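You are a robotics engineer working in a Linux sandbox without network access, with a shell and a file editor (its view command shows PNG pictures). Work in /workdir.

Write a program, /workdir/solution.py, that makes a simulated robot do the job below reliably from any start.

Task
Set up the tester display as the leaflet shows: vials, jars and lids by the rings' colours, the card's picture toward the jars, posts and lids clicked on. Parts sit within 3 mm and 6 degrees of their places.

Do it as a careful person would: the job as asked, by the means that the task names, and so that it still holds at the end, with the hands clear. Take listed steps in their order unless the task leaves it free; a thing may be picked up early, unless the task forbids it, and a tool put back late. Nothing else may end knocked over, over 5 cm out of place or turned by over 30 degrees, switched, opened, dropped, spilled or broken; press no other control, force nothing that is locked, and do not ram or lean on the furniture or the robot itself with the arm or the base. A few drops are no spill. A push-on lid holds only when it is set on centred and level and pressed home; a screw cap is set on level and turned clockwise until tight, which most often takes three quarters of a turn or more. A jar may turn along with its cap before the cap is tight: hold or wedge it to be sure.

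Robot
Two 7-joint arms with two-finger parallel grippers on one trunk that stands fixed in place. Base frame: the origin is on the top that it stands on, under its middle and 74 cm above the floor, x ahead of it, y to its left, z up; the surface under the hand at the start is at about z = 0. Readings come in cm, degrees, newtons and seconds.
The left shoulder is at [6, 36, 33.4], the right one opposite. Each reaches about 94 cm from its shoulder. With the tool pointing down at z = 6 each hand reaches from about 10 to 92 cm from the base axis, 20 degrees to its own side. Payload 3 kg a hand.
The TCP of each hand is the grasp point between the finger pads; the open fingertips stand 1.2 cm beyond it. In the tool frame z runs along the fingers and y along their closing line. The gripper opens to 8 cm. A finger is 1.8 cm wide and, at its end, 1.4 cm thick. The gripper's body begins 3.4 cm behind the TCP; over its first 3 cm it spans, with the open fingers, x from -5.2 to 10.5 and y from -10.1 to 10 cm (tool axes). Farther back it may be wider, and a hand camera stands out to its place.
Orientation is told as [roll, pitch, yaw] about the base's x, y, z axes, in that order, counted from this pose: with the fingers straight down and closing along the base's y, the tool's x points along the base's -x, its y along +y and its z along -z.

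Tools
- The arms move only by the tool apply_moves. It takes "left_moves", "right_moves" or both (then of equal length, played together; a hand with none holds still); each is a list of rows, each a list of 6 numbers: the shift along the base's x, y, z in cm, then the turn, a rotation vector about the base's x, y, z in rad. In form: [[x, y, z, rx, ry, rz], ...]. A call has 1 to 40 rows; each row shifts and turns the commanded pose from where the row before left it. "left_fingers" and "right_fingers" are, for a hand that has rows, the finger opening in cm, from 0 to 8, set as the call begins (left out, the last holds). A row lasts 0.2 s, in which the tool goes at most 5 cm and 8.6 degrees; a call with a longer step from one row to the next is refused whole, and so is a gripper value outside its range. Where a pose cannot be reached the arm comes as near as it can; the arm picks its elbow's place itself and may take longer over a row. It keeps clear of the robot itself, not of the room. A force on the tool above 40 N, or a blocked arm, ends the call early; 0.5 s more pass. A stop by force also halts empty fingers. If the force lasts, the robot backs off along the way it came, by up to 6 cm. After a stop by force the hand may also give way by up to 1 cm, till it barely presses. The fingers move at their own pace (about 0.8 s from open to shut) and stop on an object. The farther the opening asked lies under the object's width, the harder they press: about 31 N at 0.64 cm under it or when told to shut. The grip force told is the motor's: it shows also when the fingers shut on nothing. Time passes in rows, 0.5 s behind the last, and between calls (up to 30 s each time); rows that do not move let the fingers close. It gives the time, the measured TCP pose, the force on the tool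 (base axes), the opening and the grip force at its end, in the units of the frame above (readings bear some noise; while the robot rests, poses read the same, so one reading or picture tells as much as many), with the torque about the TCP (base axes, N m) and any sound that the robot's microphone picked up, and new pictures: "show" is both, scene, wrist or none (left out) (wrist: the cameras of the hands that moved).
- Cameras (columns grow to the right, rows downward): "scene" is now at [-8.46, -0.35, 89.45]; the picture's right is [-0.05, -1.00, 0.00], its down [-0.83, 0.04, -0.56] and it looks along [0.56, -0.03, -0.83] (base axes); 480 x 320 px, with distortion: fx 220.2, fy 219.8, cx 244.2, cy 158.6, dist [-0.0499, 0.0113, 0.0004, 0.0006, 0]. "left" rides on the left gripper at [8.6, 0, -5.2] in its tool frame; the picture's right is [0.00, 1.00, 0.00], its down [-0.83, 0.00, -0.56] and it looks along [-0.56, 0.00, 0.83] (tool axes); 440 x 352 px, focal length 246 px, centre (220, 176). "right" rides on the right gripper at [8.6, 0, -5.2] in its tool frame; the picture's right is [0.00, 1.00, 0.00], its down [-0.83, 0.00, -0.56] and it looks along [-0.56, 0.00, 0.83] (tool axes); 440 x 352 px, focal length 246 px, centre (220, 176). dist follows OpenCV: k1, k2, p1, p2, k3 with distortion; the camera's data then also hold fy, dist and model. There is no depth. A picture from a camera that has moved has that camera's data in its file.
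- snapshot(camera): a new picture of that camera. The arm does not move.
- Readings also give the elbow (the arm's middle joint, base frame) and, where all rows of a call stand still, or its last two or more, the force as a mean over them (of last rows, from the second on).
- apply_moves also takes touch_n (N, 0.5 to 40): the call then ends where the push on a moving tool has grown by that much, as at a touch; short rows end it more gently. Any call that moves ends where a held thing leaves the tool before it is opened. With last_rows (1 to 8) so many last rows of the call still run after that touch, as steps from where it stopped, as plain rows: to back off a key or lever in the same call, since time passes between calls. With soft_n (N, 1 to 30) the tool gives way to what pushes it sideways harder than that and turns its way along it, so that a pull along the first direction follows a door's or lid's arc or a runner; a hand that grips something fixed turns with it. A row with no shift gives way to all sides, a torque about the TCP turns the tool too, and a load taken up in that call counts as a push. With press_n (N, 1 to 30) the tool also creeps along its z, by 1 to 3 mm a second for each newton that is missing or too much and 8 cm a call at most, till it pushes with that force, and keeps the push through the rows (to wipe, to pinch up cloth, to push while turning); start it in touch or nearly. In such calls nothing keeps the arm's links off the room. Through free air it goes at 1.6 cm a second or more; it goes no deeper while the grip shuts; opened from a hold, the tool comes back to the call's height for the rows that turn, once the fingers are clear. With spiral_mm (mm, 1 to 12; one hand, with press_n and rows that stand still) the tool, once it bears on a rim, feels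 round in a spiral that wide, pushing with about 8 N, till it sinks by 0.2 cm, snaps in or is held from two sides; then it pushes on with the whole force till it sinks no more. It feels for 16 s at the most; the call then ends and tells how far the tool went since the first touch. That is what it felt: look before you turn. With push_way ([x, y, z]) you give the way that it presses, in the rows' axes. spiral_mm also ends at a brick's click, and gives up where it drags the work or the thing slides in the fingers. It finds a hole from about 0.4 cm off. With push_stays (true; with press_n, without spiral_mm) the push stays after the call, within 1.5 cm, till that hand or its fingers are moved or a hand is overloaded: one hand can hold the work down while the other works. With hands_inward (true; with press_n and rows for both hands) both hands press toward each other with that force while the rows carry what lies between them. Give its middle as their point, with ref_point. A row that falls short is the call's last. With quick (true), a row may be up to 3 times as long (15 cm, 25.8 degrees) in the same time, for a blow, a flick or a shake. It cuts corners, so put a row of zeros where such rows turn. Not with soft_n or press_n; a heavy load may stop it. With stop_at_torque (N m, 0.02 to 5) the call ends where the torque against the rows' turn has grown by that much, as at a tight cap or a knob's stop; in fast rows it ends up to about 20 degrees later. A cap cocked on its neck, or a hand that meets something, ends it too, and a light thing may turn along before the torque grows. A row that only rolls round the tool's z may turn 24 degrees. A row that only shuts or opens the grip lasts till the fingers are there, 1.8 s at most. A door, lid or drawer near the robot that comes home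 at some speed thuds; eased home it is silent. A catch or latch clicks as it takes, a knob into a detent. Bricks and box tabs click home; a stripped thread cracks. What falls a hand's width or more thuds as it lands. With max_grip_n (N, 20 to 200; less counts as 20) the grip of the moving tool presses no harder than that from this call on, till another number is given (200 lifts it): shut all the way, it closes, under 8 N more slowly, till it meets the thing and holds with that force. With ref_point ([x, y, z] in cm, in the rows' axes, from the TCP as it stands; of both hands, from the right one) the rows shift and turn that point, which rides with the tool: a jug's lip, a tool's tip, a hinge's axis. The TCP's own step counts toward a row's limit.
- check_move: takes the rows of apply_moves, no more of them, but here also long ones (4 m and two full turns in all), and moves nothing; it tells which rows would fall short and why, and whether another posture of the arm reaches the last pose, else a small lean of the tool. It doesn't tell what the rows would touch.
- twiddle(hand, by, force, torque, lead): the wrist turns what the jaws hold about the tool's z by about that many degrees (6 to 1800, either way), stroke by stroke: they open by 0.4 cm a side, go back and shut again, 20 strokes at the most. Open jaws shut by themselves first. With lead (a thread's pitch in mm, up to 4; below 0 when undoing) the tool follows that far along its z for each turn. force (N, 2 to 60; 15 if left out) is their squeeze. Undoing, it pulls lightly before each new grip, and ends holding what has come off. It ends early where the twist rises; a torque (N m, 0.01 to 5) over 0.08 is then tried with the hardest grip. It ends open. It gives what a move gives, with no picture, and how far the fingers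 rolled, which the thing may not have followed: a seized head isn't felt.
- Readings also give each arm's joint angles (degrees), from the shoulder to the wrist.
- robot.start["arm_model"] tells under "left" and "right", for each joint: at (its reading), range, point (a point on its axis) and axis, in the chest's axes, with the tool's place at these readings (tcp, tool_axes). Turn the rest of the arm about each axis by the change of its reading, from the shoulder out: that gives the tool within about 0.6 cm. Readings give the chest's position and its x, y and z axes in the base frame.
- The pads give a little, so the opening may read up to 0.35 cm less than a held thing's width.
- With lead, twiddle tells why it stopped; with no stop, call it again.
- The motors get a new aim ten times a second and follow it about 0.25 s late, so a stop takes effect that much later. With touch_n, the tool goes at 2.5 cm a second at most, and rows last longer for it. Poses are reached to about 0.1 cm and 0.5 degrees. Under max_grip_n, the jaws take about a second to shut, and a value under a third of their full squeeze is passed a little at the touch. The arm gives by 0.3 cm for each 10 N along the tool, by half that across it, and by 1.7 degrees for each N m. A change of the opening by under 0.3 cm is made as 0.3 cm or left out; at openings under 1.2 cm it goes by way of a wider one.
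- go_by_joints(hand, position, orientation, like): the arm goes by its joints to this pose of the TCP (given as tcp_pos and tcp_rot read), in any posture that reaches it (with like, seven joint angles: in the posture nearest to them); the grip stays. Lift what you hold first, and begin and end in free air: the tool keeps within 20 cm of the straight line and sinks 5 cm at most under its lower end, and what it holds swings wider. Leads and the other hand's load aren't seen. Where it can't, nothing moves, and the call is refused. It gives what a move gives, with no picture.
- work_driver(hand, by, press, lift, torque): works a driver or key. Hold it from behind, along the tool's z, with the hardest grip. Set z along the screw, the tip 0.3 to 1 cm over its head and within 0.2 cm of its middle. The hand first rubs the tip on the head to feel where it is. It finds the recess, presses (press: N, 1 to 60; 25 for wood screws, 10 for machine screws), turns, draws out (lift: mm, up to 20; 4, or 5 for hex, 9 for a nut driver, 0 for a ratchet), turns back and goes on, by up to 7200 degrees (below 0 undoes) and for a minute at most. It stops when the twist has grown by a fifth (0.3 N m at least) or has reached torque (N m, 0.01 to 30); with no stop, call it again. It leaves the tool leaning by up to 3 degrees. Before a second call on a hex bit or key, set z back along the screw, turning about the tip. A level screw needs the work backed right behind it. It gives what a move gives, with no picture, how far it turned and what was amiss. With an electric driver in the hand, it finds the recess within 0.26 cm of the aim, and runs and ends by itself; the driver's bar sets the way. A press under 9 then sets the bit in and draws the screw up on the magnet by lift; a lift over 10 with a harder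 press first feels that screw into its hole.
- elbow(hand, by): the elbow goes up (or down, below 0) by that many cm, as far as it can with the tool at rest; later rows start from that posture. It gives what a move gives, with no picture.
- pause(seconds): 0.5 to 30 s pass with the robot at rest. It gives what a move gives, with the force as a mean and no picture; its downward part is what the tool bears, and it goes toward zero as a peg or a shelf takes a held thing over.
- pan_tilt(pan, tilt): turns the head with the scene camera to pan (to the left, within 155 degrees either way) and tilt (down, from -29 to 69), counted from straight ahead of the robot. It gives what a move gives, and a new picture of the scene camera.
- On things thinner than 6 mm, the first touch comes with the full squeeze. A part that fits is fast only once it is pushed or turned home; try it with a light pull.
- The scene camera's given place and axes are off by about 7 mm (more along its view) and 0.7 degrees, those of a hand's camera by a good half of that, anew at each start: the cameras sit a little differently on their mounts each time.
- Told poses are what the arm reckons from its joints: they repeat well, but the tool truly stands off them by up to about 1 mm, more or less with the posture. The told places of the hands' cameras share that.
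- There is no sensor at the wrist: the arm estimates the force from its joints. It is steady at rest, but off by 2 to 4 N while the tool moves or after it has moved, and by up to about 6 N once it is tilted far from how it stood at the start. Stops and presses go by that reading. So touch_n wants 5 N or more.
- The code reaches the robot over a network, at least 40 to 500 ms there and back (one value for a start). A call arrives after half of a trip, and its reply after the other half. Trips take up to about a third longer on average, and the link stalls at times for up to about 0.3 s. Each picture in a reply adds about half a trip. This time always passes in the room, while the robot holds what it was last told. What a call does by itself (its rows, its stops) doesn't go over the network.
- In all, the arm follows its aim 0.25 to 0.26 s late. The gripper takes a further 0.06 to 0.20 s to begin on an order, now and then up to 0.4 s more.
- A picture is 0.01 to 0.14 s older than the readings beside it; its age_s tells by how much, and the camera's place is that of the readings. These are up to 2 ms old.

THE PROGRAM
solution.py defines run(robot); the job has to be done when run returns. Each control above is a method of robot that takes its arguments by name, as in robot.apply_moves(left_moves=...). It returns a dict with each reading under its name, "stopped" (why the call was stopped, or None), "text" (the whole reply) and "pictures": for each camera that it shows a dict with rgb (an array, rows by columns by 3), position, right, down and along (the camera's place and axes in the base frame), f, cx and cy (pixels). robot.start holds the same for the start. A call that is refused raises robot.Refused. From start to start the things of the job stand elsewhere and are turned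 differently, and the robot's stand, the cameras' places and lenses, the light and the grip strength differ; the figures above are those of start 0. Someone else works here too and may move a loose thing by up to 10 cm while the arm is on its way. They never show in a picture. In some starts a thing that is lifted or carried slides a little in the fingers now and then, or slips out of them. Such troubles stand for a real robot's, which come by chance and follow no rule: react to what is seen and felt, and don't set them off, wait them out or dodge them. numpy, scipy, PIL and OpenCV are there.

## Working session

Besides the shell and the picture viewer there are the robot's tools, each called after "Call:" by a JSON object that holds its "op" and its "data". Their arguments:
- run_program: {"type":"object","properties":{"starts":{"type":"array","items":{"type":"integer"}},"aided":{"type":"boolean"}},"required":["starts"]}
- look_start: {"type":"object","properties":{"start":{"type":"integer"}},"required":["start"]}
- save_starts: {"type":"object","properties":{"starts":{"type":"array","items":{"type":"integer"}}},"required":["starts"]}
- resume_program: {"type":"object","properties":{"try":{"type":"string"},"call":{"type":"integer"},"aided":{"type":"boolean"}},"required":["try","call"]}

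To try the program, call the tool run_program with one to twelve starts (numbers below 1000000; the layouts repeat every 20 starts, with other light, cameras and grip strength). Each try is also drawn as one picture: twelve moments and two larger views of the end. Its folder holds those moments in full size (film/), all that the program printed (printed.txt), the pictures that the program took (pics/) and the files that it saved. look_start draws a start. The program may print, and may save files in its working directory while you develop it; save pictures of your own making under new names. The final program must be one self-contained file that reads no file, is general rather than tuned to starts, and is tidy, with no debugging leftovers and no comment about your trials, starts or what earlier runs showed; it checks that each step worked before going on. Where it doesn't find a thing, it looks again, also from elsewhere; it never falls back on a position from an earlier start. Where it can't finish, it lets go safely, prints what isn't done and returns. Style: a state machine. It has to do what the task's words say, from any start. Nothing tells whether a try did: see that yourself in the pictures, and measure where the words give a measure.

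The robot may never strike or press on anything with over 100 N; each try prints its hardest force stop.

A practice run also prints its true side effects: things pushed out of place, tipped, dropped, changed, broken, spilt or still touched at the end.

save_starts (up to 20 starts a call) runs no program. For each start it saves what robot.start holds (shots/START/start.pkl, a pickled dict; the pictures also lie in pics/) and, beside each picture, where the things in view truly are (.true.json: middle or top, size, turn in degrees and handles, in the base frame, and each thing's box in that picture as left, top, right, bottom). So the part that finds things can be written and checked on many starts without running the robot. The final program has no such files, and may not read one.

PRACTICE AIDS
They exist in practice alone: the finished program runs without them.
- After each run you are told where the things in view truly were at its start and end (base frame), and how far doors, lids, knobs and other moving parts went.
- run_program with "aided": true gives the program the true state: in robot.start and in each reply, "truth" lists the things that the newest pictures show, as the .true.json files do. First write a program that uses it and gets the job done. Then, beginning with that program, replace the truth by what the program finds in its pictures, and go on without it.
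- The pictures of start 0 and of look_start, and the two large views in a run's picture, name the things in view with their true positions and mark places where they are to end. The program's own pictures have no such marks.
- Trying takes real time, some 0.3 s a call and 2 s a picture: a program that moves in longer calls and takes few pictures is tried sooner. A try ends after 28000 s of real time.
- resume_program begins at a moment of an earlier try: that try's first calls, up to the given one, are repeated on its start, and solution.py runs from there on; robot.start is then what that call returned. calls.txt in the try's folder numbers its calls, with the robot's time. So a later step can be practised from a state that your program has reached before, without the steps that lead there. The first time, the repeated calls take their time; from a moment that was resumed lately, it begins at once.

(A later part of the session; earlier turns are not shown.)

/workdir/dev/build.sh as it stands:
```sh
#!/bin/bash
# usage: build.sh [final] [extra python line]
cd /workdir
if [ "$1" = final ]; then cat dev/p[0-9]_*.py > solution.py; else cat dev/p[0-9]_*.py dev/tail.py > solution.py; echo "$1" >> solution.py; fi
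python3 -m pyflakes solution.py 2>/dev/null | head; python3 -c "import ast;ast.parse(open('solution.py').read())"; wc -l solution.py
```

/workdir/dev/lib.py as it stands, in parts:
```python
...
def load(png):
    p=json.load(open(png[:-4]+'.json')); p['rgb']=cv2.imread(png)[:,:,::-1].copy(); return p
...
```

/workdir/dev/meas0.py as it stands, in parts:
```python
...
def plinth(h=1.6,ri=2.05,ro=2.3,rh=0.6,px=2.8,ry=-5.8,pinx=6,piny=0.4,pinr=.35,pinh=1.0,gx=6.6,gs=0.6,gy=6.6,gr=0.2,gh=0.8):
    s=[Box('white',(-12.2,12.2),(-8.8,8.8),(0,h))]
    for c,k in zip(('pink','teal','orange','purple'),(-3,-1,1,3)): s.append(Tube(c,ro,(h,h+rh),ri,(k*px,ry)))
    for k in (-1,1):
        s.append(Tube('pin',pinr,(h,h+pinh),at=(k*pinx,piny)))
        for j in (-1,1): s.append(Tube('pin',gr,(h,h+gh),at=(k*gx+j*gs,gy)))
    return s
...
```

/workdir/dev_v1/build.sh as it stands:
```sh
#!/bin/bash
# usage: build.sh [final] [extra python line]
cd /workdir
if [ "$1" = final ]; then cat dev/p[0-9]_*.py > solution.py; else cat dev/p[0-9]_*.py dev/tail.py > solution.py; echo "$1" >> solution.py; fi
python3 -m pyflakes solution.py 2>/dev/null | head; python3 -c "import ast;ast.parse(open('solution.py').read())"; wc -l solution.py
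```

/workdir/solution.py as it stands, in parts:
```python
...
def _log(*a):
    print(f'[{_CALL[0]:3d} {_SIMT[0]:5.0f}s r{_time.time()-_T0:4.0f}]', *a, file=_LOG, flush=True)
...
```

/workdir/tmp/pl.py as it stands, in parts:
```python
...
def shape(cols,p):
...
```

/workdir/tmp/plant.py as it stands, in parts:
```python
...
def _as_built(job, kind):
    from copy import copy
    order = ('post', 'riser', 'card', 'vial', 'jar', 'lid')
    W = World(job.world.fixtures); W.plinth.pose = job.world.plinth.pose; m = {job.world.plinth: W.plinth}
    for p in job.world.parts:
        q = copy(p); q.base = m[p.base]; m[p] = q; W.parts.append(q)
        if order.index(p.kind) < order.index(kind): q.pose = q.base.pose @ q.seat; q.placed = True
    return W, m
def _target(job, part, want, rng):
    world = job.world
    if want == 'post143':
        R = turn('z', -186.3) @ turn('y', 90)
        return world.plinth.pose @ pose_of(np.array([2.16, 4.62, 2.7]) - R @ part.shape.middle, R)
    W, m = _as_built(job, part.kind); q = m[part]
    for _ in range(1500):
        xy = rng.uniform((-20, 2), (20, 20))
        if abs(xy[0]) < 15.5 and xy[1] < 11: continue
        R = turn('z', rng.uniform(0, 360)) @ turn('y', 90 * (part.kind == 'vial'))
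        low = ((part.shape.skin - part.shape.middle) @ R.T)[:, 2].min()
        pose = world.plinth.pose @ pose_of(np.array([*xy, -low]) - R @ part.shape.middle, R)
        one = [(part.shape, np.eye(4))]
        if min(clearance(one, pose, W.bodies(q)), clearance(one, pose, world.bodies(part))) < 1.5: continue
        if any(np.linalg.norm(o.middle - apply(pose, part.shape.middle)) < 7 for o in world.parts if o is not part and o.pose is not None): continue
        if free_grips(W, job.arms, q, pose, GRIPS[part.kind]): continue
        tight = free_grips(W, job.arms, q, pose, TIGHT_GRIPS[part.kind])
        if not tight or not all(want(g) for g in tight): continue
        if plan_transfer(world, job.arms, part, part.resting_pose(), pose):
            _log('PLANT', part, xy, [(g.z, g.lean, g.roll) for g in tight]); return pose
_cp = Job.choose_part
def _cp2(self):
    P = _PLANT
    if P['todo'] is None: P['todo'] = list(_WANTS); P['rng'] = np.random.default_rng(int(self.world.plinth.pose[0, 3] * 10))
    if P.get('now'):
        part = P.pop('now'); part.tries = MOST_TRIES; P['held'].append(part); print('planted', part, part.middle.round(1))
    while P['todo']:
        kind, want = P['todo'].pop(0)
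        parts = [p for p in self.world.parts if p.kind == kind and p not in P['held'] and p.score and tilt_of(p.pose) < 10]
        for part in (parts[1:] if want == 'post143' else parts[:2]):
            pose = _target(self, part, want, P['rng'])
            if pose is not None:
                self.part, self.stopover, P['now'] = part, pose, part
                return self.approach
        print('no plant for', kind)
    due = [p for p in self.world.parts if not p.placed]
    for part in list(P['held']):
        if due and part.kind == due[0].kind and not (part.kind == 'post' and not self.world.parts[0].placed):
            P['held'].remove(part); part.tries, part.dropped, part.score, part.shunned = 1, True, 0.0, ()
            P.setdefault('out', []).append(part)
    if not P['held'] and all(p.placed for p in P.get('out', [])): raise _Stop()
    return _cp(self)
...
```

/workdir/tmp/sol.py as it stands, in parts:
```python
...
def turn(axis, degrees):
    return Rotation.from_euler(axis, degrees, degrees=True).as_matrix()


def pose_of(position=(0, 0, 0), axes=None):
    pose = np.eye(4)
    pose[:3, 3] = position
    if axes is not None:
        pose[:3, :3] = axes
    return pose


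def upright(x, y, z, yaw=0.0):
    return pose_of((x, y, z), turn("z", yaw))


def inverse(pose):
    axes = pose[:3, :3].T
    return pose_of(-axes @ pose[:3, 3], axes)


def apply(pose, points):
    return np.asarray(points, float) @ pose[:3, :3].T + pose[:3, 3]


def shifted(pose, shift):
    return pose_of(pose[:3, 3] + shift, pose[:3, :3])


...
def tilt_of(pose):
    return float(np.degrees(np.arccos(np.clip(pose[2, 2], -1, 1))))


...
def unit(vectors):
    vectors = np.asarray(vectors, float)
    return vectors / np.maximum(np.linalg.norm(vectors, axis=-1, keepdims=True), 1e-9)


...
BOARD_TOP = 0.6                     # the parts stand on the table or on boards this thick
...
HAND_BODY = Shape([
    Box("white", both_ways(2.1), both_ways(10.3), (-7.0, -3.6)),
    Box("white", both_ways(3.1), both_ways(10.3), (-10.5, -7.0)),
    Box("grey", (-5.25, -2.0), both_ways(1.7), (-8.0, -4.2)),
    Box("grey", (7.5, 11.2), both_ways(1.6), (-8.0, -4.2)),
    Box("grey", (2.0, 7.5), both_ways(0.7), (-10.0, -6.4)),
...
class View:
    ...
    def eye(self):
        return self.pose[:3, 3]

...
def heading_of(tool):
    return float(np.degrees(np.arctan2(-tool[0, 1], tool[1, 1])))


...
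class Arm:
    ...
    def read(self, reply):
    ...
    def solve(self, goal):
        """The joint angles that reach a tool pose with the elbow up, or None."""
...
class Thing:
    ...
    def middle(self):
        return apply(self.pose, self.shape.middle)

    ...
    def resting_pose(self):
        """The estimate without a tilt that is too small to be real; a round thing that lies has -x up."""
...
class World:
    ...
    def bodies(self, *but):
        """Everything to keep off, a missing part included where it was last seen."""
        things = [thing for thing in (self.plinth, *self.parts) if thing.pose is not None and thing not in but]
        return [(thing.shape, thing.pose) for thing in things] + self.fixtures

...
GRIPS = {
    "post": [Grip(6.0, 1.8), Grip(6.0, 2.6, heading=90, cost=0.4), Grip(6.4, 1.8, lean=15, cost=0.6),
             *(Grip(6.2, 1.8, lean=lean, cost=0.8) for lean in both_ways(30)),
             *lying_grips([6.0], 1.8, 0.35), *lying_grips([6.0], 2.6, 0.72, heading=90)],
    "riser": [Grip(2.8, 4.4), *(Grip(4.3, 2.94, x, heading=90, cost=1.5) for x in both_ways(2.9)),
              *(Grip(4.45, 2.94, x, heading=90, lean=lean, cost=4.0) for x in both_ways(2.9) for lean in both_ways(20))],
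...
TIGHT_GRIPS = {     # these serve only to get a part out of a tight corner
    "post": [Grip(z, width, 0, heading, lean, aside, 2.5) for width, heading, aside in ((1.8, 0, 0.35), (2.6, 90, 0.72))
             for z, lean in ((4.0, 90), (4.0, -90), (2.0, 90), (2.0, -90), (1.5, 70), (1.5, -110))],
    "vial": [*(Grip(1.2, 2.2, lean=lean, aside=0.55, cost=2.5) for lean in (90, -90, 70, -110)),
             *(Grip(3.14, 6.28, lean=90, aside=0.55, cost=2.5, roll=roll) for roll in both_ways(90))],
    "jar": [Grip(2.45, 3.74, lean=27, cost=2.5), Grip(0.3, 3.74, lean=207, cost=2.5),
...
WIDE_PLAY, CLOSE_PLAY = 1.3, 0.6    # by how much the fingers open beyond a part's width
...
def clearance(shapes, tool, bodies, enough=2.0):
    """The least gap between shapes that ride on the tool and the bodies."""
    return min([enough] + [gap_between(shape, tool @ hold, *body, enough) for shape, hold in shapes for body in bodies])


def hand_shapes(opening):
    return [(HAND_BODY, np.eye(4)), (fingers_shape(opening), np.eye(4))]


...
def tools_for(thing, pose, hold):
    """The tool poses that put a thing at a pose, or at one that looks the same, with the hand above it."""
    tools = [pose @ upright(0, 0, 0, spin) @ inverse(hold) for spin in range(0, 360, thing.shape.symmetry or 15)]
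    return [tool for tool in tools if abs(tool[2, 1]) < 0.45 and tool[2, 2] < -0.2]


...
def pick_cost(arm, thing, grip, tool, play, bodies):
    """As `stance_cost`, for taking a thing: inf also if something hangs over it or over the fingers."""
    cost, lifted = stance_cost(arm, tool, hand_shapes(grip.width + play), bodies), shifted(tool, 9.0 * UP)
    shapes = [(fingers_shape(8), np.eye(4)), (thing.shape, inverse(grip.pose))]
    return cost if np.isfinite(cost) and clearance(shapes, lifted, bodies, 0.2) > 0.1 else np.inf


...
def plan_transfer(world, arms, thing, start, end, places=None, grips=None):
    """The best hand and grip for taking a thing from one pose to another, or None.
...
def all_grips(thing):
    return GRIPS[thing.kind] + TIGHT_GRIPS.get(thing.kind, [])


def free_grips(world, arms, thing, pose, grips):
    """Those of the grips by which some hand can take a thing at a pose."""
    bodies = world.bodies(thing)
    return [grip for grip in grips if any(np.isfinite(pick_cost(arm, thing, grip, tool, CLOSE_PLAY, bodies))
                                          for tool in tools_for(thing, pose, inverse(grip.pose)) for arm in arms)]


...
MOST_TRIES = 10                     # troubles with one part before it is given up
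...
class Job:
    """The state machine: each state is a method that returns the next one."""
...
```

Call:
{"op": "run_program", "data": {"starts": [126,128,133,130]}}

```text
start 126: the program ran to its end; ended at 1071 s after 517 calls; force stops 0; side effects: none; picture: runs/060_start126/film.png
truly, at the start (base frame, cm): display plinth middle [55.5, 8.9, 1.3], turned 166.0 degrees; display riser middle [46.5, -22.5, 2.6], turned 90.0 degrees; header card middle [36.2, -22.5, 4.8], turned 90.0 degrees; pink serum vial middle [54.1, -20.8, 3.8], turned -143.0 degrees; pink cream jar middle [58.8, 30.9, 2.2], turned -173.0 degrees; teal serum vial middle [62.1, -27.1, 3.8], turned 103.0 degrees; teal cream jar middle [68.4, 35.4, 1.6], turned 37.0 degrees; orange serum vial middle [54.4, -12.6, 3.8], turned -8.0 degrees; orange cream jar middle [52.8, 31.2, 2.2], turned 93.0 degrees; purple serum vial middle [58.0, -25.3, 3.8], turned 90.0 degrees; purple cream jar middle [52.4, 38.3, 2.2], turned 93.0 degrees; card post middle [41.0, 45.5, 4.6], turned 93.0 degrees; card post middle [52.0, 46.1, 4.6], turned 93.0 degrees; pink jar lid middle [38.4, 37.6, 1.3], turned 93.0 degrees; teal jar lid middle [38.8, 30.4, 1.3], turned 93.0 degrees; orange jar lid middle [45.4, 38.0, 1.3], turned 93.0 degrees
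truly, at the end (base frame, cm): display plinth middle [55.5, 8.9, 1.3], turned 166.0 degrees; display riser middle [55.2, 7.6, 3.4], turned -14.0 degrees; header card middle [53.7, 2.0, 11.8], turned 166.0 degrees; pink serum vial middle [63.7, 5.5, 7.4], turned -143.0 degrees; pink cream jar middle [65.3, 12.1, 3.0], turned -88.0 degrees; teal serum vial middle [58.0, 6.9, 7.4], turned 148.0 degrees; orange serum vial middle [52.4, 8.3, 7.4], turned 21.0 degrees; purple serum vial middle [46.8, 9.8, 7.4], turned 45.0 degrees; purple cream jar middle [48.5, 16.3, 3.0], turned 63.0 degrees; card post middle [60.5, 0.3, 5.4], turned 166.0 degrees; card post middle [46.9, 3.7, 5.4], turned 166.0 degrees; pink jar lid middle [38.7, 7.2, 0.7], turned 58.0 degrees; teal jar lid middle [59.7, 13.4, 4.5], turned 169.0 degrees; orange jar lid middle [54.1, 14.9, 4.5], turned 108.0 degrees; purple jar lid middle [48.5, 16.3, 4.5], turned 81.0 degrees; printed yellow t-shirt middle [32.9, -46.3, 3.2], its own corners (two of the hem, then the upper outer ends) [[32.4, -38.4, 0.1], [33.3, -45.6, 0.1], [23.1, -51.2, 0.1], [40.6, -40.8, 0.1]], the middle of its top edge [30.7, -54.7, 0.5], 20% lying open
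no plant for vial
no plant for vial
planted pink jar [43.2 -0.7  1.5]
planted pink lid [38.7  7.2  0.6]
post: set
post: set
riser: set
card: set
orange vial: set
pink vial: set
purple vial: set
teal vial: set
purple jar: set
orange jar: set
teal jar: set
pink jar: set
purple lid: set
orange lid: set
teal lid: set
find_stopover (pink lid): no grip is free and in reach
find_stopover (pink lid): no grip is free and in reach
find_stopover (pink lid): no grip is free and in reach
find_stopover (pink lid): no grip is free and in reach
find_stopover (pink lid): no grip is free and in reach
find_stopover (pink lid): no grip is free and in reach
find_stopover (pink lid): no grip is free and in reach
find_stopover (pink lid): no grip is free and in reach
find_stopover (pink lid): no grip is free and in reach
Not done: pink lid
calls 517 pics 119 sim 1071s real 2432s

start 128: the program ran to its end; ended at 944 s after 443 calls; force stops 0; side effects: none; picture: runs/060_start128/film.png
truly, at the start (base frame, cm): display plinth middle [45.0, -1.8, 1.3], turned 88.0 degrees; display riser middle [43.5, -27.1, 2.6], turned 76.0 degrees; header card middle [36.2, -32.5, 4.8], turned 90.0 degrees; pink serum vial middle [66.8, -30.1, 1.1], turned -88.0 degrees; pink cream jar middle [59.9, 21.3, 2.2], turned -148.0 degrees; teal serum vial middle [58.0, -44.5, 3.8], turned 60.0 degrees; teal cream jar middle [61.1, 28.3, 2.2], turned 89.0 degrees; orange serum vial middle [66.8, -24.9, 3.2], turned -35.0 degrees; orange cream jar middle [51.4, 19.8, 2.2], turned 90.0 degrees; purple serum vial middle [66.9, -35.0, 3.2], turned 129.0 degrees; purple cream jar middle [55.6, 27.0, 2.2], turned 90.0 degrees; card post middle [40.4, 34.8, 4.6], turned 90.0 degrees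; card post middle [51.4, 34.8, 4.6], turned 90.0 degrees; pink jar lid middle [38.6, 25.1, 1.3], turned -159.0 degrees; teal jar lid middle [37.9, 18.3, 1.3], turned -116.0 degrees; orange jar lid middle [44.4, 27.0, 1.3], turned 90.0 degrees
truly, at the end (base frame, cm): display plinth middle [45.0, -1.8, 1.3], turned 88.0 degrees; display riser middle [43.7, -1.7, 3.4], turned 88.0 degrees; header card middle [38.0, -1.6, 11.8], turned 88.0 degrees; pink serum vial middle [43.3, -10.4, 7.4], turned 103.0 degrees; pink cream jar middle [50.3, -10.7, 3.0], turned -95.0 degrees; teal serum vial middle [43.6, -4.6, 7.4], turned 105.0 degrees; orange serum vial middle [43.8, 1.2, 7.4], turned -5.0 degrees; orange cream jar middle [50.7, 0.9, 3.0], turned 76.0 degrees; purple cream jar middle [50.9, 6.7, 3.0], turned 90.0 degrees; card post middle [38.2, 5.4, 5.4], turned 88.0 degrees; card post middle [37.7, -8.6, 5.4], turned 88.0 degrees; pink jar lid middle [38.6, 25.1, 1.3], turned -159.0 degrees; teal jar lid middle [50.5, -5.0, 4.5], turned -116.0 degrees; orange jar lid middle [44.4, 27.0, 1.3], turned 90.0 degrees; purple jar lid middle [44.4, 19.8, 1.3], turned 90.0 degrees; display board middle [48.0, -32.5, 1.1], turned 90.0 degrees
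no plant for vial
no plant for vial
planted pink jar [ 37.7 -17.3   1.6]
planted teal lid [35.1 14.2  0.6]
post: set
post: set
riser: set
card: set
pink vial: set
purple vial: set
teal vial: set
orange vial: set
teal jar: set
purple jar: set
orange jar: set
pink jar: set
teal lid: set
stopped early
calls 443 pics 102 sim 944s real 1748s

start 133: the program ran to its end; ended at 1126 s after 538 calls; force stops 0; side effects: none; picture: runs/060_start133/film.png
truly, at the start (base frame, cm): display plinth middle [57.3, 1.4, 1.3], turned 11.0 degrees; display riser middle [47.5, -28.0, 2.6], turned 108.0 degrees; header card middle [36.2, -32.5, 4.8], turned 90.0 degrees; pink serum vial middle [67.9, -29.2, 3.2], turned 75.0 degrees; pink cream jar middle [59.0, 20.5, 2.2], turned 90.0 degrees; teal serum vial middle [56.2, -48.5, 1.1], turned 2.0 degrees; teal cream jar middle [66.8, 16.7, 1.6], turned 86.0 degrees; orange serum vial middle [56.0, -22.1, 3.8], turned -75.0 degrees; orange cream jar middle [52.0, 20.5, 2.2], turned 90.0 degrees; purple serum vial middle [61.2, -35.8, 3.8], turned 7.0 degrees; purple cream jar middle [52.0, 27.7, 2.2], turned 90.0 degrees; card post middle [41.0, 35.5, 4.6], turned 90.0 degrees; card post middle [52.0, 35.5, 4.6], turned 90.0 degrees; pink jar lid middle [38.0, 27.7, 1.3], turned 90.0 degrees; teal jar lid middle [38.0, 20.5, 1.3], turned 90.0 degrees; orange jar lid middle [45.0, 27.7, 1.3], turned 90.0 degrees
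truly, at the end (base frame, cm): display plinth middle [57.3, 1.3, 1.3], turned 11.0 degrees; display riser middle [57.1, 2.7, 3.4], turned 11.0 degrees; header card middle [56.1, 8.3, 11.8], turned 11.0 degrees; pink serum vial middle [48.6, 0.9, 7.4], turned 105.0 degrees; pink cream jar middle [49.9, -5.7, 3.0], turned -58.0 degrees; teal serum vial middle [54.3, 2.1, 7.4], turned 117.0 degrees; teal cream jar middle [55.6, -4.6, 3.0], turned -33.0 degrees; orange serum vial middle [60.0, 3.2, 7.4], turned -60.0 degrees; orange cream jar middle [61.2, -3.5, 3.0], turned 105.0 degrees; purple serum vial middle [65.7, 4.3, 7.4], turned 37.0 degrees; purple cream jar middle [67.0, -2.4, 3.0], turned 62.0 degrees; card post middle [62.8, 9.7, 5.4], turned -169.0 degrees; card post middle [49.1, 6.9, 5.4], turned -169.0 degrees; pink jar lid middle [49.9, -5.7, 4.5], turned -160.0 degrees; teal jar lid middle [55.6, -4.6, 4.5], turned 61.0 degrees; orange jar lid middle [61.2, -3.5, 4.5], turned 60.0 degrees
no plant for vial
no plant for vial
planted pink jar [59.4 14.3  1.6]
planted pink lid [50.6 12.6  0.7]
post: set
post: set
riser: set
card: set
teal vial: set
purple vial: set
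pink vial: set
orange vial: set
pink jar: set
purple jar: set
orange jar: set
teal jar: set
purple lid: set
teal lid: set
orange lid: set
pink lid: set
stopped early
calls 538 pics 121 sim 1126s real 2173s

start 130: the program ran to its end; ended at 1120 s after 517 calls; force stops 0; side effects: none; picture: runs/060_start130/film.png
truly, at the start (base frame, cm): display plinth middle [56.3, -2.3, 1.3], turned -85.0 degrees; display riser middle [46.0, -31.7, 2.6], turned 88.0 degrees; header card middle [35.7, -31.5, 4.8], turned 88.0 degrees; pink serum vial middle [67.3, -27.6, 3.2], turned -117.0 degrees; pink cream jar middle [61.0, 18.0, 2.2], turned 57.0 degrees; teal serum vial middle [52.7, -38.1, 3.8], turned -3.0 degrees; teal cream jar middle [67.7, 22.7, 1.6], turned -143.0 degrees; orange serum vial middle [61.2, -24.3, 3.8], turned 119.0 degrees; orange cream jar middle [52.0, 20.5, 2.2], turned 90.0 degrees; purple serum vial middle [66.0, -36.7, 3.2], turned 115.0 degrees; purple cream jar middle [54.1, 26.6, 2.2], turned 178.0 degrees; card post middle [41.0, 35.5, 4.6], turned 90.0 degrees; card post middle [52.0, 35.5, 4.6], turned 90.0 degrees; pink jar lid middle [38.0, 27.7, 1.3], turned 90.0 degrees; teal jar lid middle [38.0, 20.5, 1.3], turned 90.0 degrees; orange jar lid middle [45.0, 27.7, 1.3], turned 90.0 degrees
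truly, at the end (base frame, cm): display plinth middle [56.3, -2.3, 1.3], turned -85.0 degrees; display riser middle [57.6, -2.1, 3.4], turned 95.0 degrees; header card middle [63.4, -1.6, 11.8], turned -85.0 degrees; pink serum vial middle [56.8, 6.6, 7.4], turned -88.0 degrees; pink cream jar middle [50.0, 5.8, 3.0], turned 142.0 degrees; teal serum vial middle [57.3, 0.7, 7.4], turned 42.0 degrees; teal cream jar middle [50.6, 0.1, 3.0], turned -172.0 degrees; orange serum vial middle [57.8, -5.0, 7.4], turned 134.0 degrees; orange cream jar middle [51.1, -5.7, 3.0], turned 120.0 degrees; purple serum vial middle [58.3, -10.8, 7.4], turned 116.0 degrees; purple cream jar middle [51.6, -11.4, 3.0], turned 150.0 degrees; card post middle [64.0, -8.6, 5.4], turned 95.0 degrees; card post middle [62.7, 5.3, 5.4], turned 95.0 degrees; pink jar lid middle [50.0, 5.8, 4.5], turned -66.0 degrees; teal jar lid middle [50.6, 0.1, 4.5], turned 60.0 degrees; orange jar lid middle [51.1, -5.7, 4.5], turned 90.0 degrees
no plant for vial
no plant for vial
planted pink jar [67.6  9.5  1.6]
planted pink lid [ 69.5 -11.8   0.7]
post: set
post: set
riser: set
card: set
teal vial: set
purple vial: set
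pink vial: set
orange vial: set
purple jar: set
orange jar: set
teal jar: set
pink jar: set
purple lid: set
teal lid: set
orange lid: set
pink lid: set
stopped early
calls 517 pics 117 sim 1119s real 2434s
```

```bash
cd /workdir; for s in 126 128 133 130; do echo "== $s"; grep -E "PLANT|detour" runs/060_start$s/log.txt | cut -c1-150 | head -9; grep -E "  plan (pink|teal) (jar|lid)" runs/060_start$s/log.txt | grep -E "2\.5, 0\.0\)|3\.0, 0\.0\)" | awk '{k=$1 $2; if (k!=p) print; p=k}' | cut -c1-170 | head -6; done; ls runs/060_start126/state_* | tail -4
```

```text
== 126
[ 55   109s r 944] PLANT pink jar [ 9.5  12.27] [(2.45, 27, 0.0)]
[ 70   165s r1010] PLANT pink lid [15.83  5.69] [(1.65, 22, 0.0)]
[351   670s r1807]   detour pink jar 66 spots (46.98,-13.56,0.60) y-47.1 t0.0 8.7s
[474   916s r2204]   detour pink lid 89 spots False 1.5s
[479   932s r2230]   detour pink lid 66 spots False 1.6s
[484   953s r2261]   detour pink lid 78 spots False 1.6s
[489   970s r2287]   detour pink lid 59 spots False 1.5s
[494   987s r2314]   detour pink lid 58 spots False 1.5s
[499  1004s r2340]   detour pink lid 91 spots False 1.6s
[351   670s r1801]   plan pink jar (43.28,-0.71,0.24) y-47.1 t1.6 ('right', (2.45, 3.74, 0.0, 0.0, 27, 0.0, 2.5, 0.0), 88, 133, np.float64(3.63)) 0.3s
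[356   692s r1830]   plan pink jar (43.23,-0.69,0.07) y-46.6 t0.6 ('right', (2.45, 3.74, 0.0, 0.0, 27, 0.0, 2.5, 0.0), 88, -152, np.float64(3.55)) 1.1s
== 128
[ 83   180s r 503] PLANT pink jar [-15.62   6.78] [(2.45, 27, 0.0)]
[ 98   242s r 712] PLANT teal lid [15.74 10.35] [(1.65, -45, 0.0)]
[377   803s r1539]   detour pink jar 84 spots (47.90,-24.84,0.60) y18.5 t0.0 7.2s
[377   803s r1535]   plan pink jar (37.61,-17.31,0.20) y18.5 t1.5 ('right', (2.45, 3.74, 0.0, 0.0, 27, 0.0, 2.5, 0.0), 108, -177, np.float64(3.48)) 0.2s
[381   823s r1560]   plan pink jar (37.57,-17.32,0.03) y19.8 t0.6 ('right', (2.45, 3.74, 0.0, 0.0, 27, 0.0, 2.5, 0.0), 110, -177, np.float64(3.6)) 1.0s
== 133
[ 62   129s r 617] PLANT pink jar [ 4.5  12.47] [(2.45, 27, 0.0)]
[ 77   184s r 677] PLANT pink lid [-4.5  12.44] [(1.65, 22, 0.0), (1.65, -45, 0.0)]
[369   729s r1526]   detour teal jar 45 spots (47.64,-13.36,0.00) y-9.4 t0.0 7.7s
[497  1024s r2015]   detour pink lid 79 spots (64.17,-17.43,0.00) y91.8 t0.0 11.7s
[497  1024s r2007]   plan pink lid (50.55,12.65,0.03) y91.8 t0.6 ('left', (1.65, 3.76, 0.0, 0.0, 22, 0.0, 2.5, 0.0), -73, -163, np.float64(3.98)) 0.6s
[501  1049s r2041]   plan pink lid (50.56,12.67,0.06) y96.1 t0.7 ('left', (1.65, 3.76, 0.0, 0.0, 22, 0.0, 2.5, 0.0), -84, 32, np.float64(4.02)) 1.4s
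== 130
[ 56   126s r 906] PLANT pink jar [-10.76  12.37] [(2.45, 27, 0.0)]
[ 71   186s r 979] PLANT pink lid [10.7  12.28] [(1.65, 22, 0.0), (1.65, -45, 0.0)]
[357   731s r1801]   detour pink jar 27 spots (51.63,23.25,0.60) y-29.3 t0.0 5.4s
[476  1007s r2240]   detour pink lid 33 spots (52.51,-27.55,0.60) y32.0 t0.0 6.6s
[357   731s r1798]   plan pink jar (67.60,9.47,0.10) y-29.3 t1.8 ('left', (2.45, 3.74, 0.0, 0.0, 27, 0.0, 2.5, 0.0), -149, 1, np.float64(3.62)) 0.2s
[361   750s r1820]   plan pink jar (67.58,9.46,0.08) y-29.4 t1.2 ('left', (2.45, 3.74, 0.0, 0.0, 27, 0.0, 2.5, 0.0), -149, -59, np.float64(3.67)) 0.9s
[476  1007s r2236]   plan pink lid (69.60,-11.89,-0.11) y32.0 t0.9 ('right', (1.65, 3.76, 0.0, 0.0, 22, 0.0, 2.5, 0.0), -178, 32, np.float64(4.09)) 0.3s
[480  1028s r2263]   plan pink lid (69.60,-11.87,0.09) y33.2 t1.1 ('right', (1.65, 3.76, 0.0, 0.0, 22, 0.0, 2.5, 0.0), -177, 47, np.float64(4.41)) 1.2s
runs/060_start126/state_0509.pkl
runs/060_start126/state_0511.pkl
runs/060_start126/state_0514.pkl
runs/060_start126/state_0516.pkl
```

View /workdir/runs/060_start126/film.png

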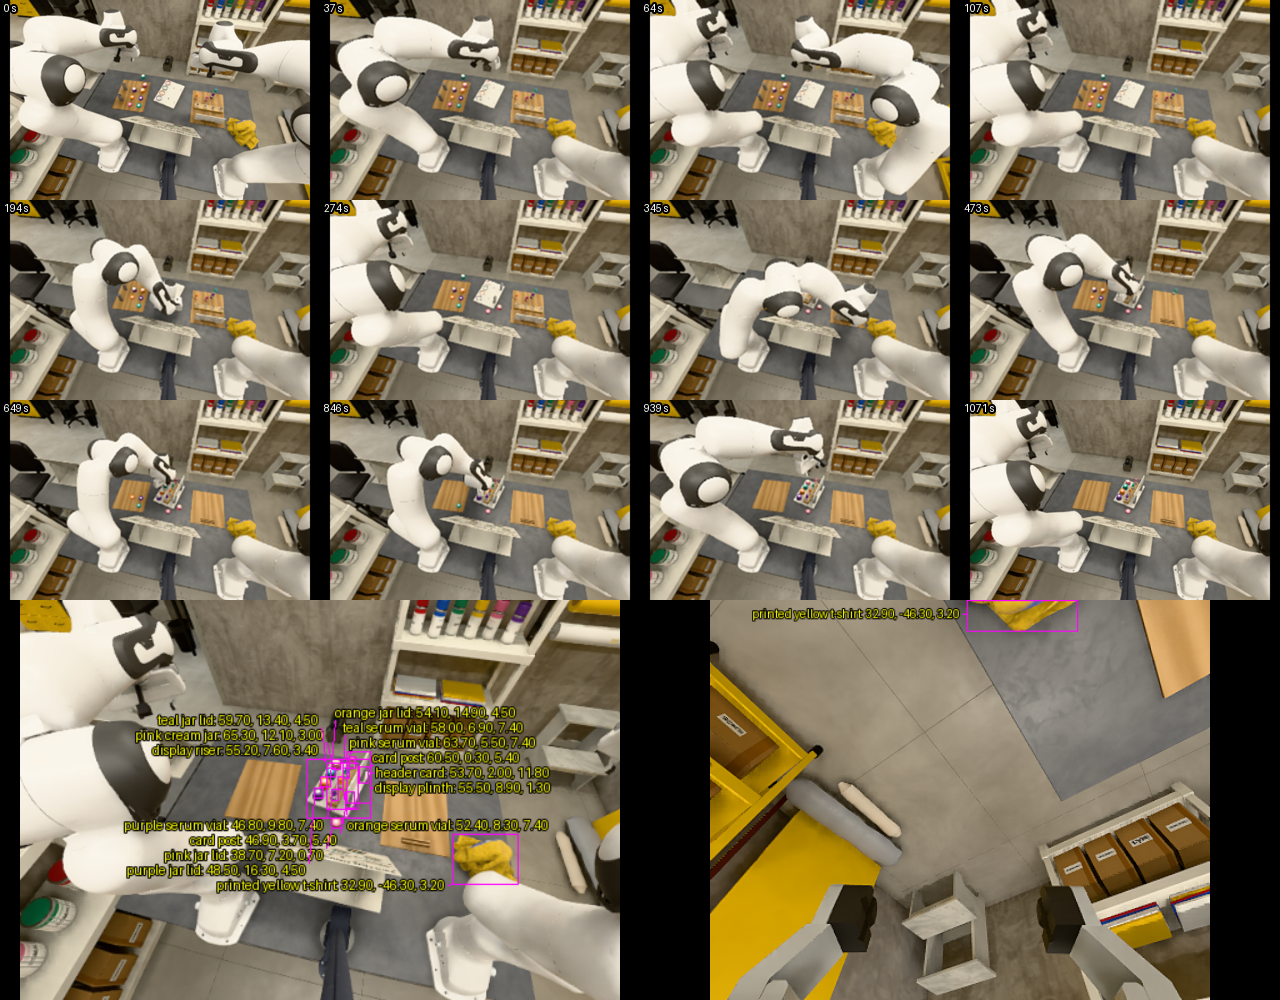

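```bash
cd /workdir/dev && cat > s126.py <<'EOF'
from lib import *
import sol
class U(pickle.Unpickler):
    def persistent_load(self,k): return {} if k=='dict' else getattr(sol,k)
job,name,call,pic=U(open('/workdir/runs/060_start126/state_0511.pkl','rb')).load()
W=job.world; b=[p for p in W.parts if not p.placed][0]; print(b,b.middle,tilt_of(b.pose))
rest=b.resting_pose(); bodies=W.bodies(b)
for g in all_grips(b):
    best=[]
    for tool in tools_for(b,rest,inverse(g.pose)):
        hand=hand_shapes(g.width+CLOSE_PLAY)
        if apply(tool,HAND_BODY.skin)[:,2].min()<0.8: continue
        best.append((round(clearance(hand,tool,bodies),2),round(heading_of(tool)),[a.solve(tool) is not None for a in job.arms],[round(float(pick_cost(a,b,g,tool,CLOSE_PLAY,bodies)),1) for a in job.arms]))
    if best: print(g.z,g.lean,sorted(best)[-2:])
EOF
python3 s126.py
python3 - <<'EOF'
s=open('/workdir/tmp/plant.py').read()
a,b=s.index("    W, m = _as_built(job, part.kind); q = m[part]"),s.index("_cp = Job.choose_part")
s=s[:a]+'''    one = [(part.shape, np.eye(4))]
    def lying(xy, frame):
        R = turn('z', rng.uniform(0, 360)) @ turn('y', 90) @ turn('z', 90 * rng.integers(2) * (part.kind == 'post'))
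        low = ((part.shape.skin - part.shape.middle) @ R.T)[:, 2].min()
        return frame @ pose_of(np.array([*xy, -low]) - R @ part.shape.middle, R)
    if want == 'lay':
        for _ in range(400):
            pose = lying(rng.uniform(-4, 4, 2), upright(*part.middle[:2], BOARD_TOP))
            if clearance(one, pose, world.bodies(part)) > 1.5 and plan_transfer(world, job.arms, part, part.resting_pose(), pose): return pose
        return None
    W, m = _as_built(job, part.kind); q = m[part]
    for _ in range(1500):
        xy = rng.uniform((-20, 2), (20, 20)) if part.kind == 'vial' else rng.uniform((-18, -15), (18, 15))
        pose = lying(xy, world.plinth.pose)
        gap = min(clearance(one, pose, W.bodies(q)), clearance(one, pose, world.bodies(part)))
        if not 0.5 < gap < (9 if part.kind == 'vial' else 1.2) or (abs(xy[0]) < 12.2 and abs(xy[1]) < 8.8): continue
        if any(np.linalg.norm(o.middle - apply(pose, part.shape.middle)) < 7 for o in world.parts if o is not part and o.pose is not None): continue
        tight = free_grips(W, job.arms, q, pose, TIGHT_GRIPS[part.kind])
        if not tight or not all(want(g) for g in tight) or free_grips(W, job.arms, q, pose, GRIPS[part.kind]): continue
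        if not free_grips(W, job.arms, q, shifted(pose, 0.4 * unit(world.plinth.middle - pose[:3, 3]) * [1, 1, 0]), tight): continue
        if plan_transfer(world, job.arms, part, part.resting_pose(), pose, grips=all_grips(part)):
            _log('PLANT', part, xy, [(g.z, g.lean, g.roll) for g in tight]); return pose
'''+s[b:]
s=s.replace("part = P.pop('now'); part.tries = MOST_TRIES; P['held'].append(part); print('planted', part, part.middle.round(1))",
 "part = P.pop('now')\n        if P['want'] != 'lay': part.tries = MOST_TRIES; P['held'].append(part)\n        print('planted', part, part.middle.round(1))")
s=s.replace("and tilt_of(p.pose) < 10]","and (tilt_of(p.pose) < 10) == (want == 'lay')]; P['want'] = want")
s=s.replace("parts[1:] if want == 'post143' else parts[:2]","parts[::-1][:2] if want == 'lay' else parts[:1]")
open('/workdir/tmp/plant2.py','w').write(s)
EOF
./build.sh "$(cat /workdir/tmp/plant2.py; echo "_WANTS = [('vial', lambda g: g.roll != 0), ('vial', 'lay'), ('vial', lambda g: g.roll == 0), ('post', 'lay'), ('post', lambda g: g.z < 3)]")"; tail -45 /workdir/solution.py | head -30
```

```text
pink lid [38.71  7.22  0.69] 0.7718130358770552
1.5 8 [(np.float64(-1.34), -37, [True, True], [inf, inf]), (np.float64(-1.31), -22, [False, True], [inf, inf])]
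1.6 16 [(np.float64(-0.03), -7, [False, True], [inf, inf]), (np.float64(0.0), -52, [True, False], [inf, inf])]
1.45 0.0 [(np.float64(-2.2), 158, [True, True], [inf, inf]), (np.float64(-2.2), 173, [True, True], [inf, inf])]
1.65 22 [(np.float64(-0.04), -7, [False, False], [inf, inf]), (np.float64(0.49), -52, [True, False], [inf, inf])]
1.65 -45 [(np.float64(-0.06), -172, [True, True], [inf, inf]), (np.float64(-0.05), 173, [False, True], [inf, inf])]
2458 solution.py
        low = ((part.shape.skin - part.shape.middle) @ R.T)[:, 2].min()
        return frame @ pose_of(np.array([*xy, -low]) - R @ part.shape.middle, R)
    if want == 'lay':
        for _ in range(400):
            pose = lying(rng.uniform(-4, 4, 2), upright(*part.middle[:2], BOARD_TOP))
            if clearance(one, pose, world.bodies(part)) > 1.5 and plan_transfer(world, job.arms, part, part.resting_pose(), pose): return pose
        return None
    W, m = _as_built(job, part.kind); q = m[part]
    for _ in range(1500):
        xy = rng.uniform((-20, 2), (20, 20)) if part.kind == 'vial' else rng.uniform((-18, -15), (18, 15))
        pose = lying(xy, world.plinth.pose)
        gap = min(clearance(one, pose, W.bodies(q)), clearance(one, pose, world.bodies(part)))
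        if not 0.5 < gap < (9 if part.kind == 'vial' else 1.2) or (abs(xy[0]) < 12.2 and abs(xy[1]) < 8.8): continue
        if any(np.linalg.norm(o.middle - apply(pose, part.shape.middle)) < 7 for o in world.parts if o is not part and o.pose is not None): continue
        tight = free_grips(W, job.arms, q, pose, TIGHT_GRIPS[part.kind])
        if not tight or not all(want(g) for g in tight) or free_grips(W, job.arms, q, pose, GRIPS[part.kind]): continue
        if not free_grips(W, job.arms, q, shifted(pose, 0.4 * unit(world.plinth.middle - pose[:3, 3]) * [1, 1, 0]), tight): continue
        if plan_transfer(world, job.arms, part, part.resting_pose(), pose, grips=all_grips(part)):
            _log('PLANT', part, xy, [(g.z, g.lean, g.roll) for g in tight]); return pose
_cp = Job.choose_part
def _cp2(self):
    P = _PLANT
    if P['todo'] is None: P['todo'] = list(_WANTS); P['rng'] = np.random.default_rng(int(self.world.plinth.pose[0, 3] * 10))
    if P.get('now'):
        part = P.pop('now')
        if P['want'] != 'lay': part.tries = MOST_TRIES; P['held'].append(part)
        print('planted', part, part.middle.round(1))
    while P['todo']:
        kind, want = P['todo'].pop(0)
        parts = [p for p in self.world.parts if p.kind == kind and p not in P['held'] and p.score and (tilt_of(p.pose) < 10) == (want == 'lay')]; P['want'] = want
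```

```bash
cd /workdir; ls; ls dev; cat dev/build.sh; wc -l dev/*.py; cat tmp/plant2.py; tail -20 solution.py
```

```text
dev
dev_bak1
dev_v1
pics
runs
shots
solution.py
start0
tmp
build.sh
col.py
d1.py
d10.py
d11.py
d12.py
d13.py
d14.py
d15.py
d2.py
d3.py
d4.py
d5.py
d6.py
d7.py
d8.py
d9.py
e.py
e1.py
e10.py
e11.py
e12.py
e13.py
e2.py
e3.py
e4.py
e5.py
e6.py
e7.py
e8.py
e9.py
ed.py
inner.py
ins.py
lg.sh
lib.py
meas0.py
meas1.py
meas2.py
mkset.py
mont.py
moved.py
p1_geom.py
p2_parts.py
p3_vision.py
p4_arm.py
p5_world.py
p6_plan.py
p7_job.py
s126.py
s143.py
s143b.py
s143c.py
s143d.py
s_align.py
s_cand.py
s_drop.py
s_free.py
s_held.py
set2.py
sim_plan.py
t.py
t1.py
t104.py
t2.py
t3.py
t4.py
t5.py
t6.py
t_box.py
t_card.py
t_feat.py
t_fit.py
t_lying.py
t_parts.py
t_post.py
t_post2.py
t_post3.py
t_post4.py
t_post5.py
t_riser.py
t_riser2.py
t_scene.py
tail.py
tcard2.py
tcol.py
tune.py
xlib.py
#!/bin/bash
# usage: build.sh [final] [extra python line]
cd /workdir
if [ "$1" = final ]; then cat dev/p[0-9]_*.py > solution.py; else cat dev/p[0-9]_*.py dev/tail.py > solution.py; echo "$1" >> solution.py; fi
python3 -m pyflakes solution.py 2>/dev/null | head; python3 -c "import ast;ast.parse(open('solution.py').read())"; wc -l solution.py
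     9 dev/col.py
    15 dev/d1.py
    18 dev/d10.py
    16 dev/d11.py
    13 dev/d12.py
    12 dev/d13.py
     6 dev/d14.py
     8 dev/d15.py
     9 dev/d2.py
    10 dev/d3.py
    19 dev/d4.py
     7 dev/d5.py
    17 dev/d6.py
     5 dev/d7.py
    12 dev/d8.py
     8 dev/d9.py
    24 dev/e.py
    20 dev/e1.py
    10 dev/e10.py
    13 dev/e11.py
     8 dev/e12.py
    33 dev/e13.py
    34 dev/e2.py
    28 dev/e3.py
    44 dev/e4.py
    31 dev/e5.py
    35 dev/e6.py
    12 dev/e7.py
     8 dev/e8.py
    21 dev/e9.py
     7 dev/ed.py
    36 dev/inner.py
    17 dev/ins.py
    91 dev/lib.py
    48 dev/meas0.py
    74 dev/meas1.py
    26 dev/meas2.py
    21 dev/mkset.py
    19 dev/mont.py
    14 dev/moved.py
   253 dev/p1_geom.py
   107 dev/p2_parts.py
   422 dev/p3_vision.py
   214 dev/p4_arm.py
   369 dev/p5_world.py
   285 dev/p6_plan.py
   577 dev/p7_job.py
    14 dev/s126.py
    16 dev/s143.py
    17 dev/s143b.py
    16 dev/s143c.py
    17 dev/s143d.py
    15 dev/s_align.py
    25 dev/s_cand.py
    63 dev/s_drop.py
    22 dev/s_free.py
    11 dev/s_held.py
    23 dev/set2.py
    41 dev/sim_plan.py
     9 dev/t.py
    16 dev/t1.py
    25 dev/t104.py
    10 dev/t2.py
    14 dev/t3.py
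    36 dev/t4.py
    32 dev/t5.py
    14 dev/t6.py
    11 dev/t_box.py
    30 dev/t_card.py
     8 dev/t_feat.py
    18 dev/t_fit.py
    26 dev/t_lying.py
    29 dev/t_parts.py
    23 dev/t_post.py
    35 dev/t_post2.py
    22 dev/t_post3.py
    24 dev/t_post4.py
    22 dev/t_post5.py
    28 dev/t_riser.py
    21 dev/t_riser2.py
    20 dev/t_scene.py
   169 dev/tail.py
    33 dev/tcard2.py
    28 dev/tcol.py
    33 dev/tune.py
    49 dev/xlib.py
  4150 total
_PLANT = {'todo': None, 'held': []}
def _as_built(job, kind):
    from copy import copy
    order = ('post', 'riser', 'card', 'vial', 'jar', 'lid')
    W = World(job.world.fixtures); W.plinth.pose = job.world.plinth.pose; m = {job.world.plinth: W.plinth}
    for p in job.world.parts:
        q = copy(p); q.base = m[p.base]; m[p] = q; W.parts.append(q)
        if order.index(p.kind) < order.index(kind): q.pose = q.base.pose @ q.seat; q.placed = True
    return W, m
def _target(job, part, want, rng):
    world = job.world
    if want == 'post143':
        R = turn('z', -186.3) @ turn('y', 90)
        return world.plinth.pose @ pose_of(np.array([2.16, 4.62, 2.7]) - R @ part.shape.middle, R)
    one = [(part.shape, np.eye(4))]
    def lying(xy, frame):
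        R = turn('z', rng.uniform(0, 360)) @ turn('y', 90) @ turn('z', 90 * rng.integers(2) * (part.kind == 'post'))
        low = ((part.shape.skin - part.shape.middle) @ R.T)[:, 2].min()
        return frame @ pose_of(np.array([*xy, -low]) - R @ part.shape.middle, R)
    if want == 'lay':
        for _ in range(400):
            pose = lying(rng.uniform(-4, 4, 2), upright(*part.middle[:2], BOARD_TOP))
            if clearance(one, pose, world.bodies(part)) > 1.5 and plan_transfer(world, job.arms, part, part.resting_pose(), pose): return pose
        return None
    W, m = _as_built(job, part.kind); q = m[part]
    for _ in range(1500):
        xy = rng.uniform((-20, 2), (20, 20)) if part.kind == 'vial' else rng.uniform((-18, -15), (18, 15))
        pose = lying(xy, world.plinth.pose)
        gap = min(clearance(one, pose, W.bodies(q)), clearance(one, pose, world.bodies(part)))
        if not 0.5 < gap < (9 if part.kind == 'vial' else 1.2) or (abs(xy[0]) < 12.2 and abs(xy[1]) < 8.8): continue
        if any(np.linalg.norm(o.middle - apply(pose, part.shape.middle)) < 7 for o in world.parts if o is not part and o.pose is not None): continue
        tight = free_grips(W, job.arms, q, pose, TIGHT_GRIPS[part.kind])
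        if not tight or not all(want(g) for g in tight) or free_grips(W, job.arms, q, pose, GRIPS[part.kind]): continue
        if not free_grips(W, job.arms, q, shifted(pose, 0.4 * unit(world.plinth.middle - pose[:3, 3]) * [1, 1, 0]), tight): continue
        if plan_transfer(world, job.arms, part, part.resting_pose(), pose, grips=all_grips(part)):
            _log('PLANT', part, xy, [(g.z, g.lean, g.roll) for g in tight]); return pose
_cp = Job.choose_part
def _cp2(self):
    P = _PLANT
    if P['todo'] is None: P['todo'] = list(_WANTS); P['rng'] = np.random.default_rng(int(self.world.plinth.pose[0, 3] * 10))
    if P.get('now'):
        part = P.pop('now')
        if P['want'] != 'lay': part.tries = MOST_TRIES; P['held'].append(part)
        print('planted', part, part.middle.round(1))
    while P['todo']:
        kind, want = P['todo'].pop(0)
        parts = [p for p in self.world.parts if p.kind == kind and p not in P['held'] and p.score and (tilt_of(p.pose) < 10) == (want == 'lay')]; P['want'] = want
        for part in (parts[::-1][:2] if want == 'lay' else parts[:1]):
            pose = _target(self, part, want, P['rng'])
            if pose is not None:
                self.part, self.stopover, P['now'] = part, pose, part
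                return self.approach
        print('no plant for', kind)
    due = [p for p in self.world.parts if not p.placed]
    for part in list(P['held']):
        if due and part.kind == due[0].kind and not (part.kind == 'post' and not self.world.parts[0].placed):
            P['held'].remove(part); part.tries, part.dropped, part.score, part.shunned = 1, True, 0.0, ()
            P.setdefault('out', []).append(part)
    if not P['held'] and all(p.placed for p in P.get('out', [])): raise _Stop()
    return _cp(self)
_cp2.__name__ = 'choose_part'; Job.choose_part = _cp2
        if P['want'] != 'lay': part.tries = MOST_TRIES; P['held'].append(part)
        print('planted', part, part.middle.round(1))
    while P['todo']:
        kind, want = P['todo'].pop(0)
        parts = [p for p in self.world.parts if p.kind == kind and p not in P['held'] and p.score and (tilt_of(p.pose) < 10) == (want == 'lay')]; P['want'] = want
        for part in (parts[::-1][:2] if want == 'lay' else parts[:1]):
            pose = _target(self, part, want, P['rng'])
            if pose is not None:
                self.part, self.stopover, P['now'] = part, pose, part
                return self.approach
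        print('no plant for', kind)
    due = [p for p in self.world.parts if not p.placed]
    for part in list(P['held']):
        if due and part.kind == due[0].kind and not (part.kind == 'post' and not self.world.parts[0].placed):
            P['held'].remove(part); part.tries, part.dropped, part.score, part.shunned = 1, True, 0.0, ()
            P.setdefault('out', []).append(part)
    if not P['held'] and all(p.placed for p in P.get('out', [])): raise _Stop()
    return _cp(self)
_cp2.__name__ = 'choose_part'; Job.choose_part = _cp2
_WANTS = [('vial', lambda g: g.roll != 0), ('vial', 'lay'), ('vial', lambda g: g.roll == 0), ('post', 'lay'), ('post', lambda g: g.z < 3)]
```

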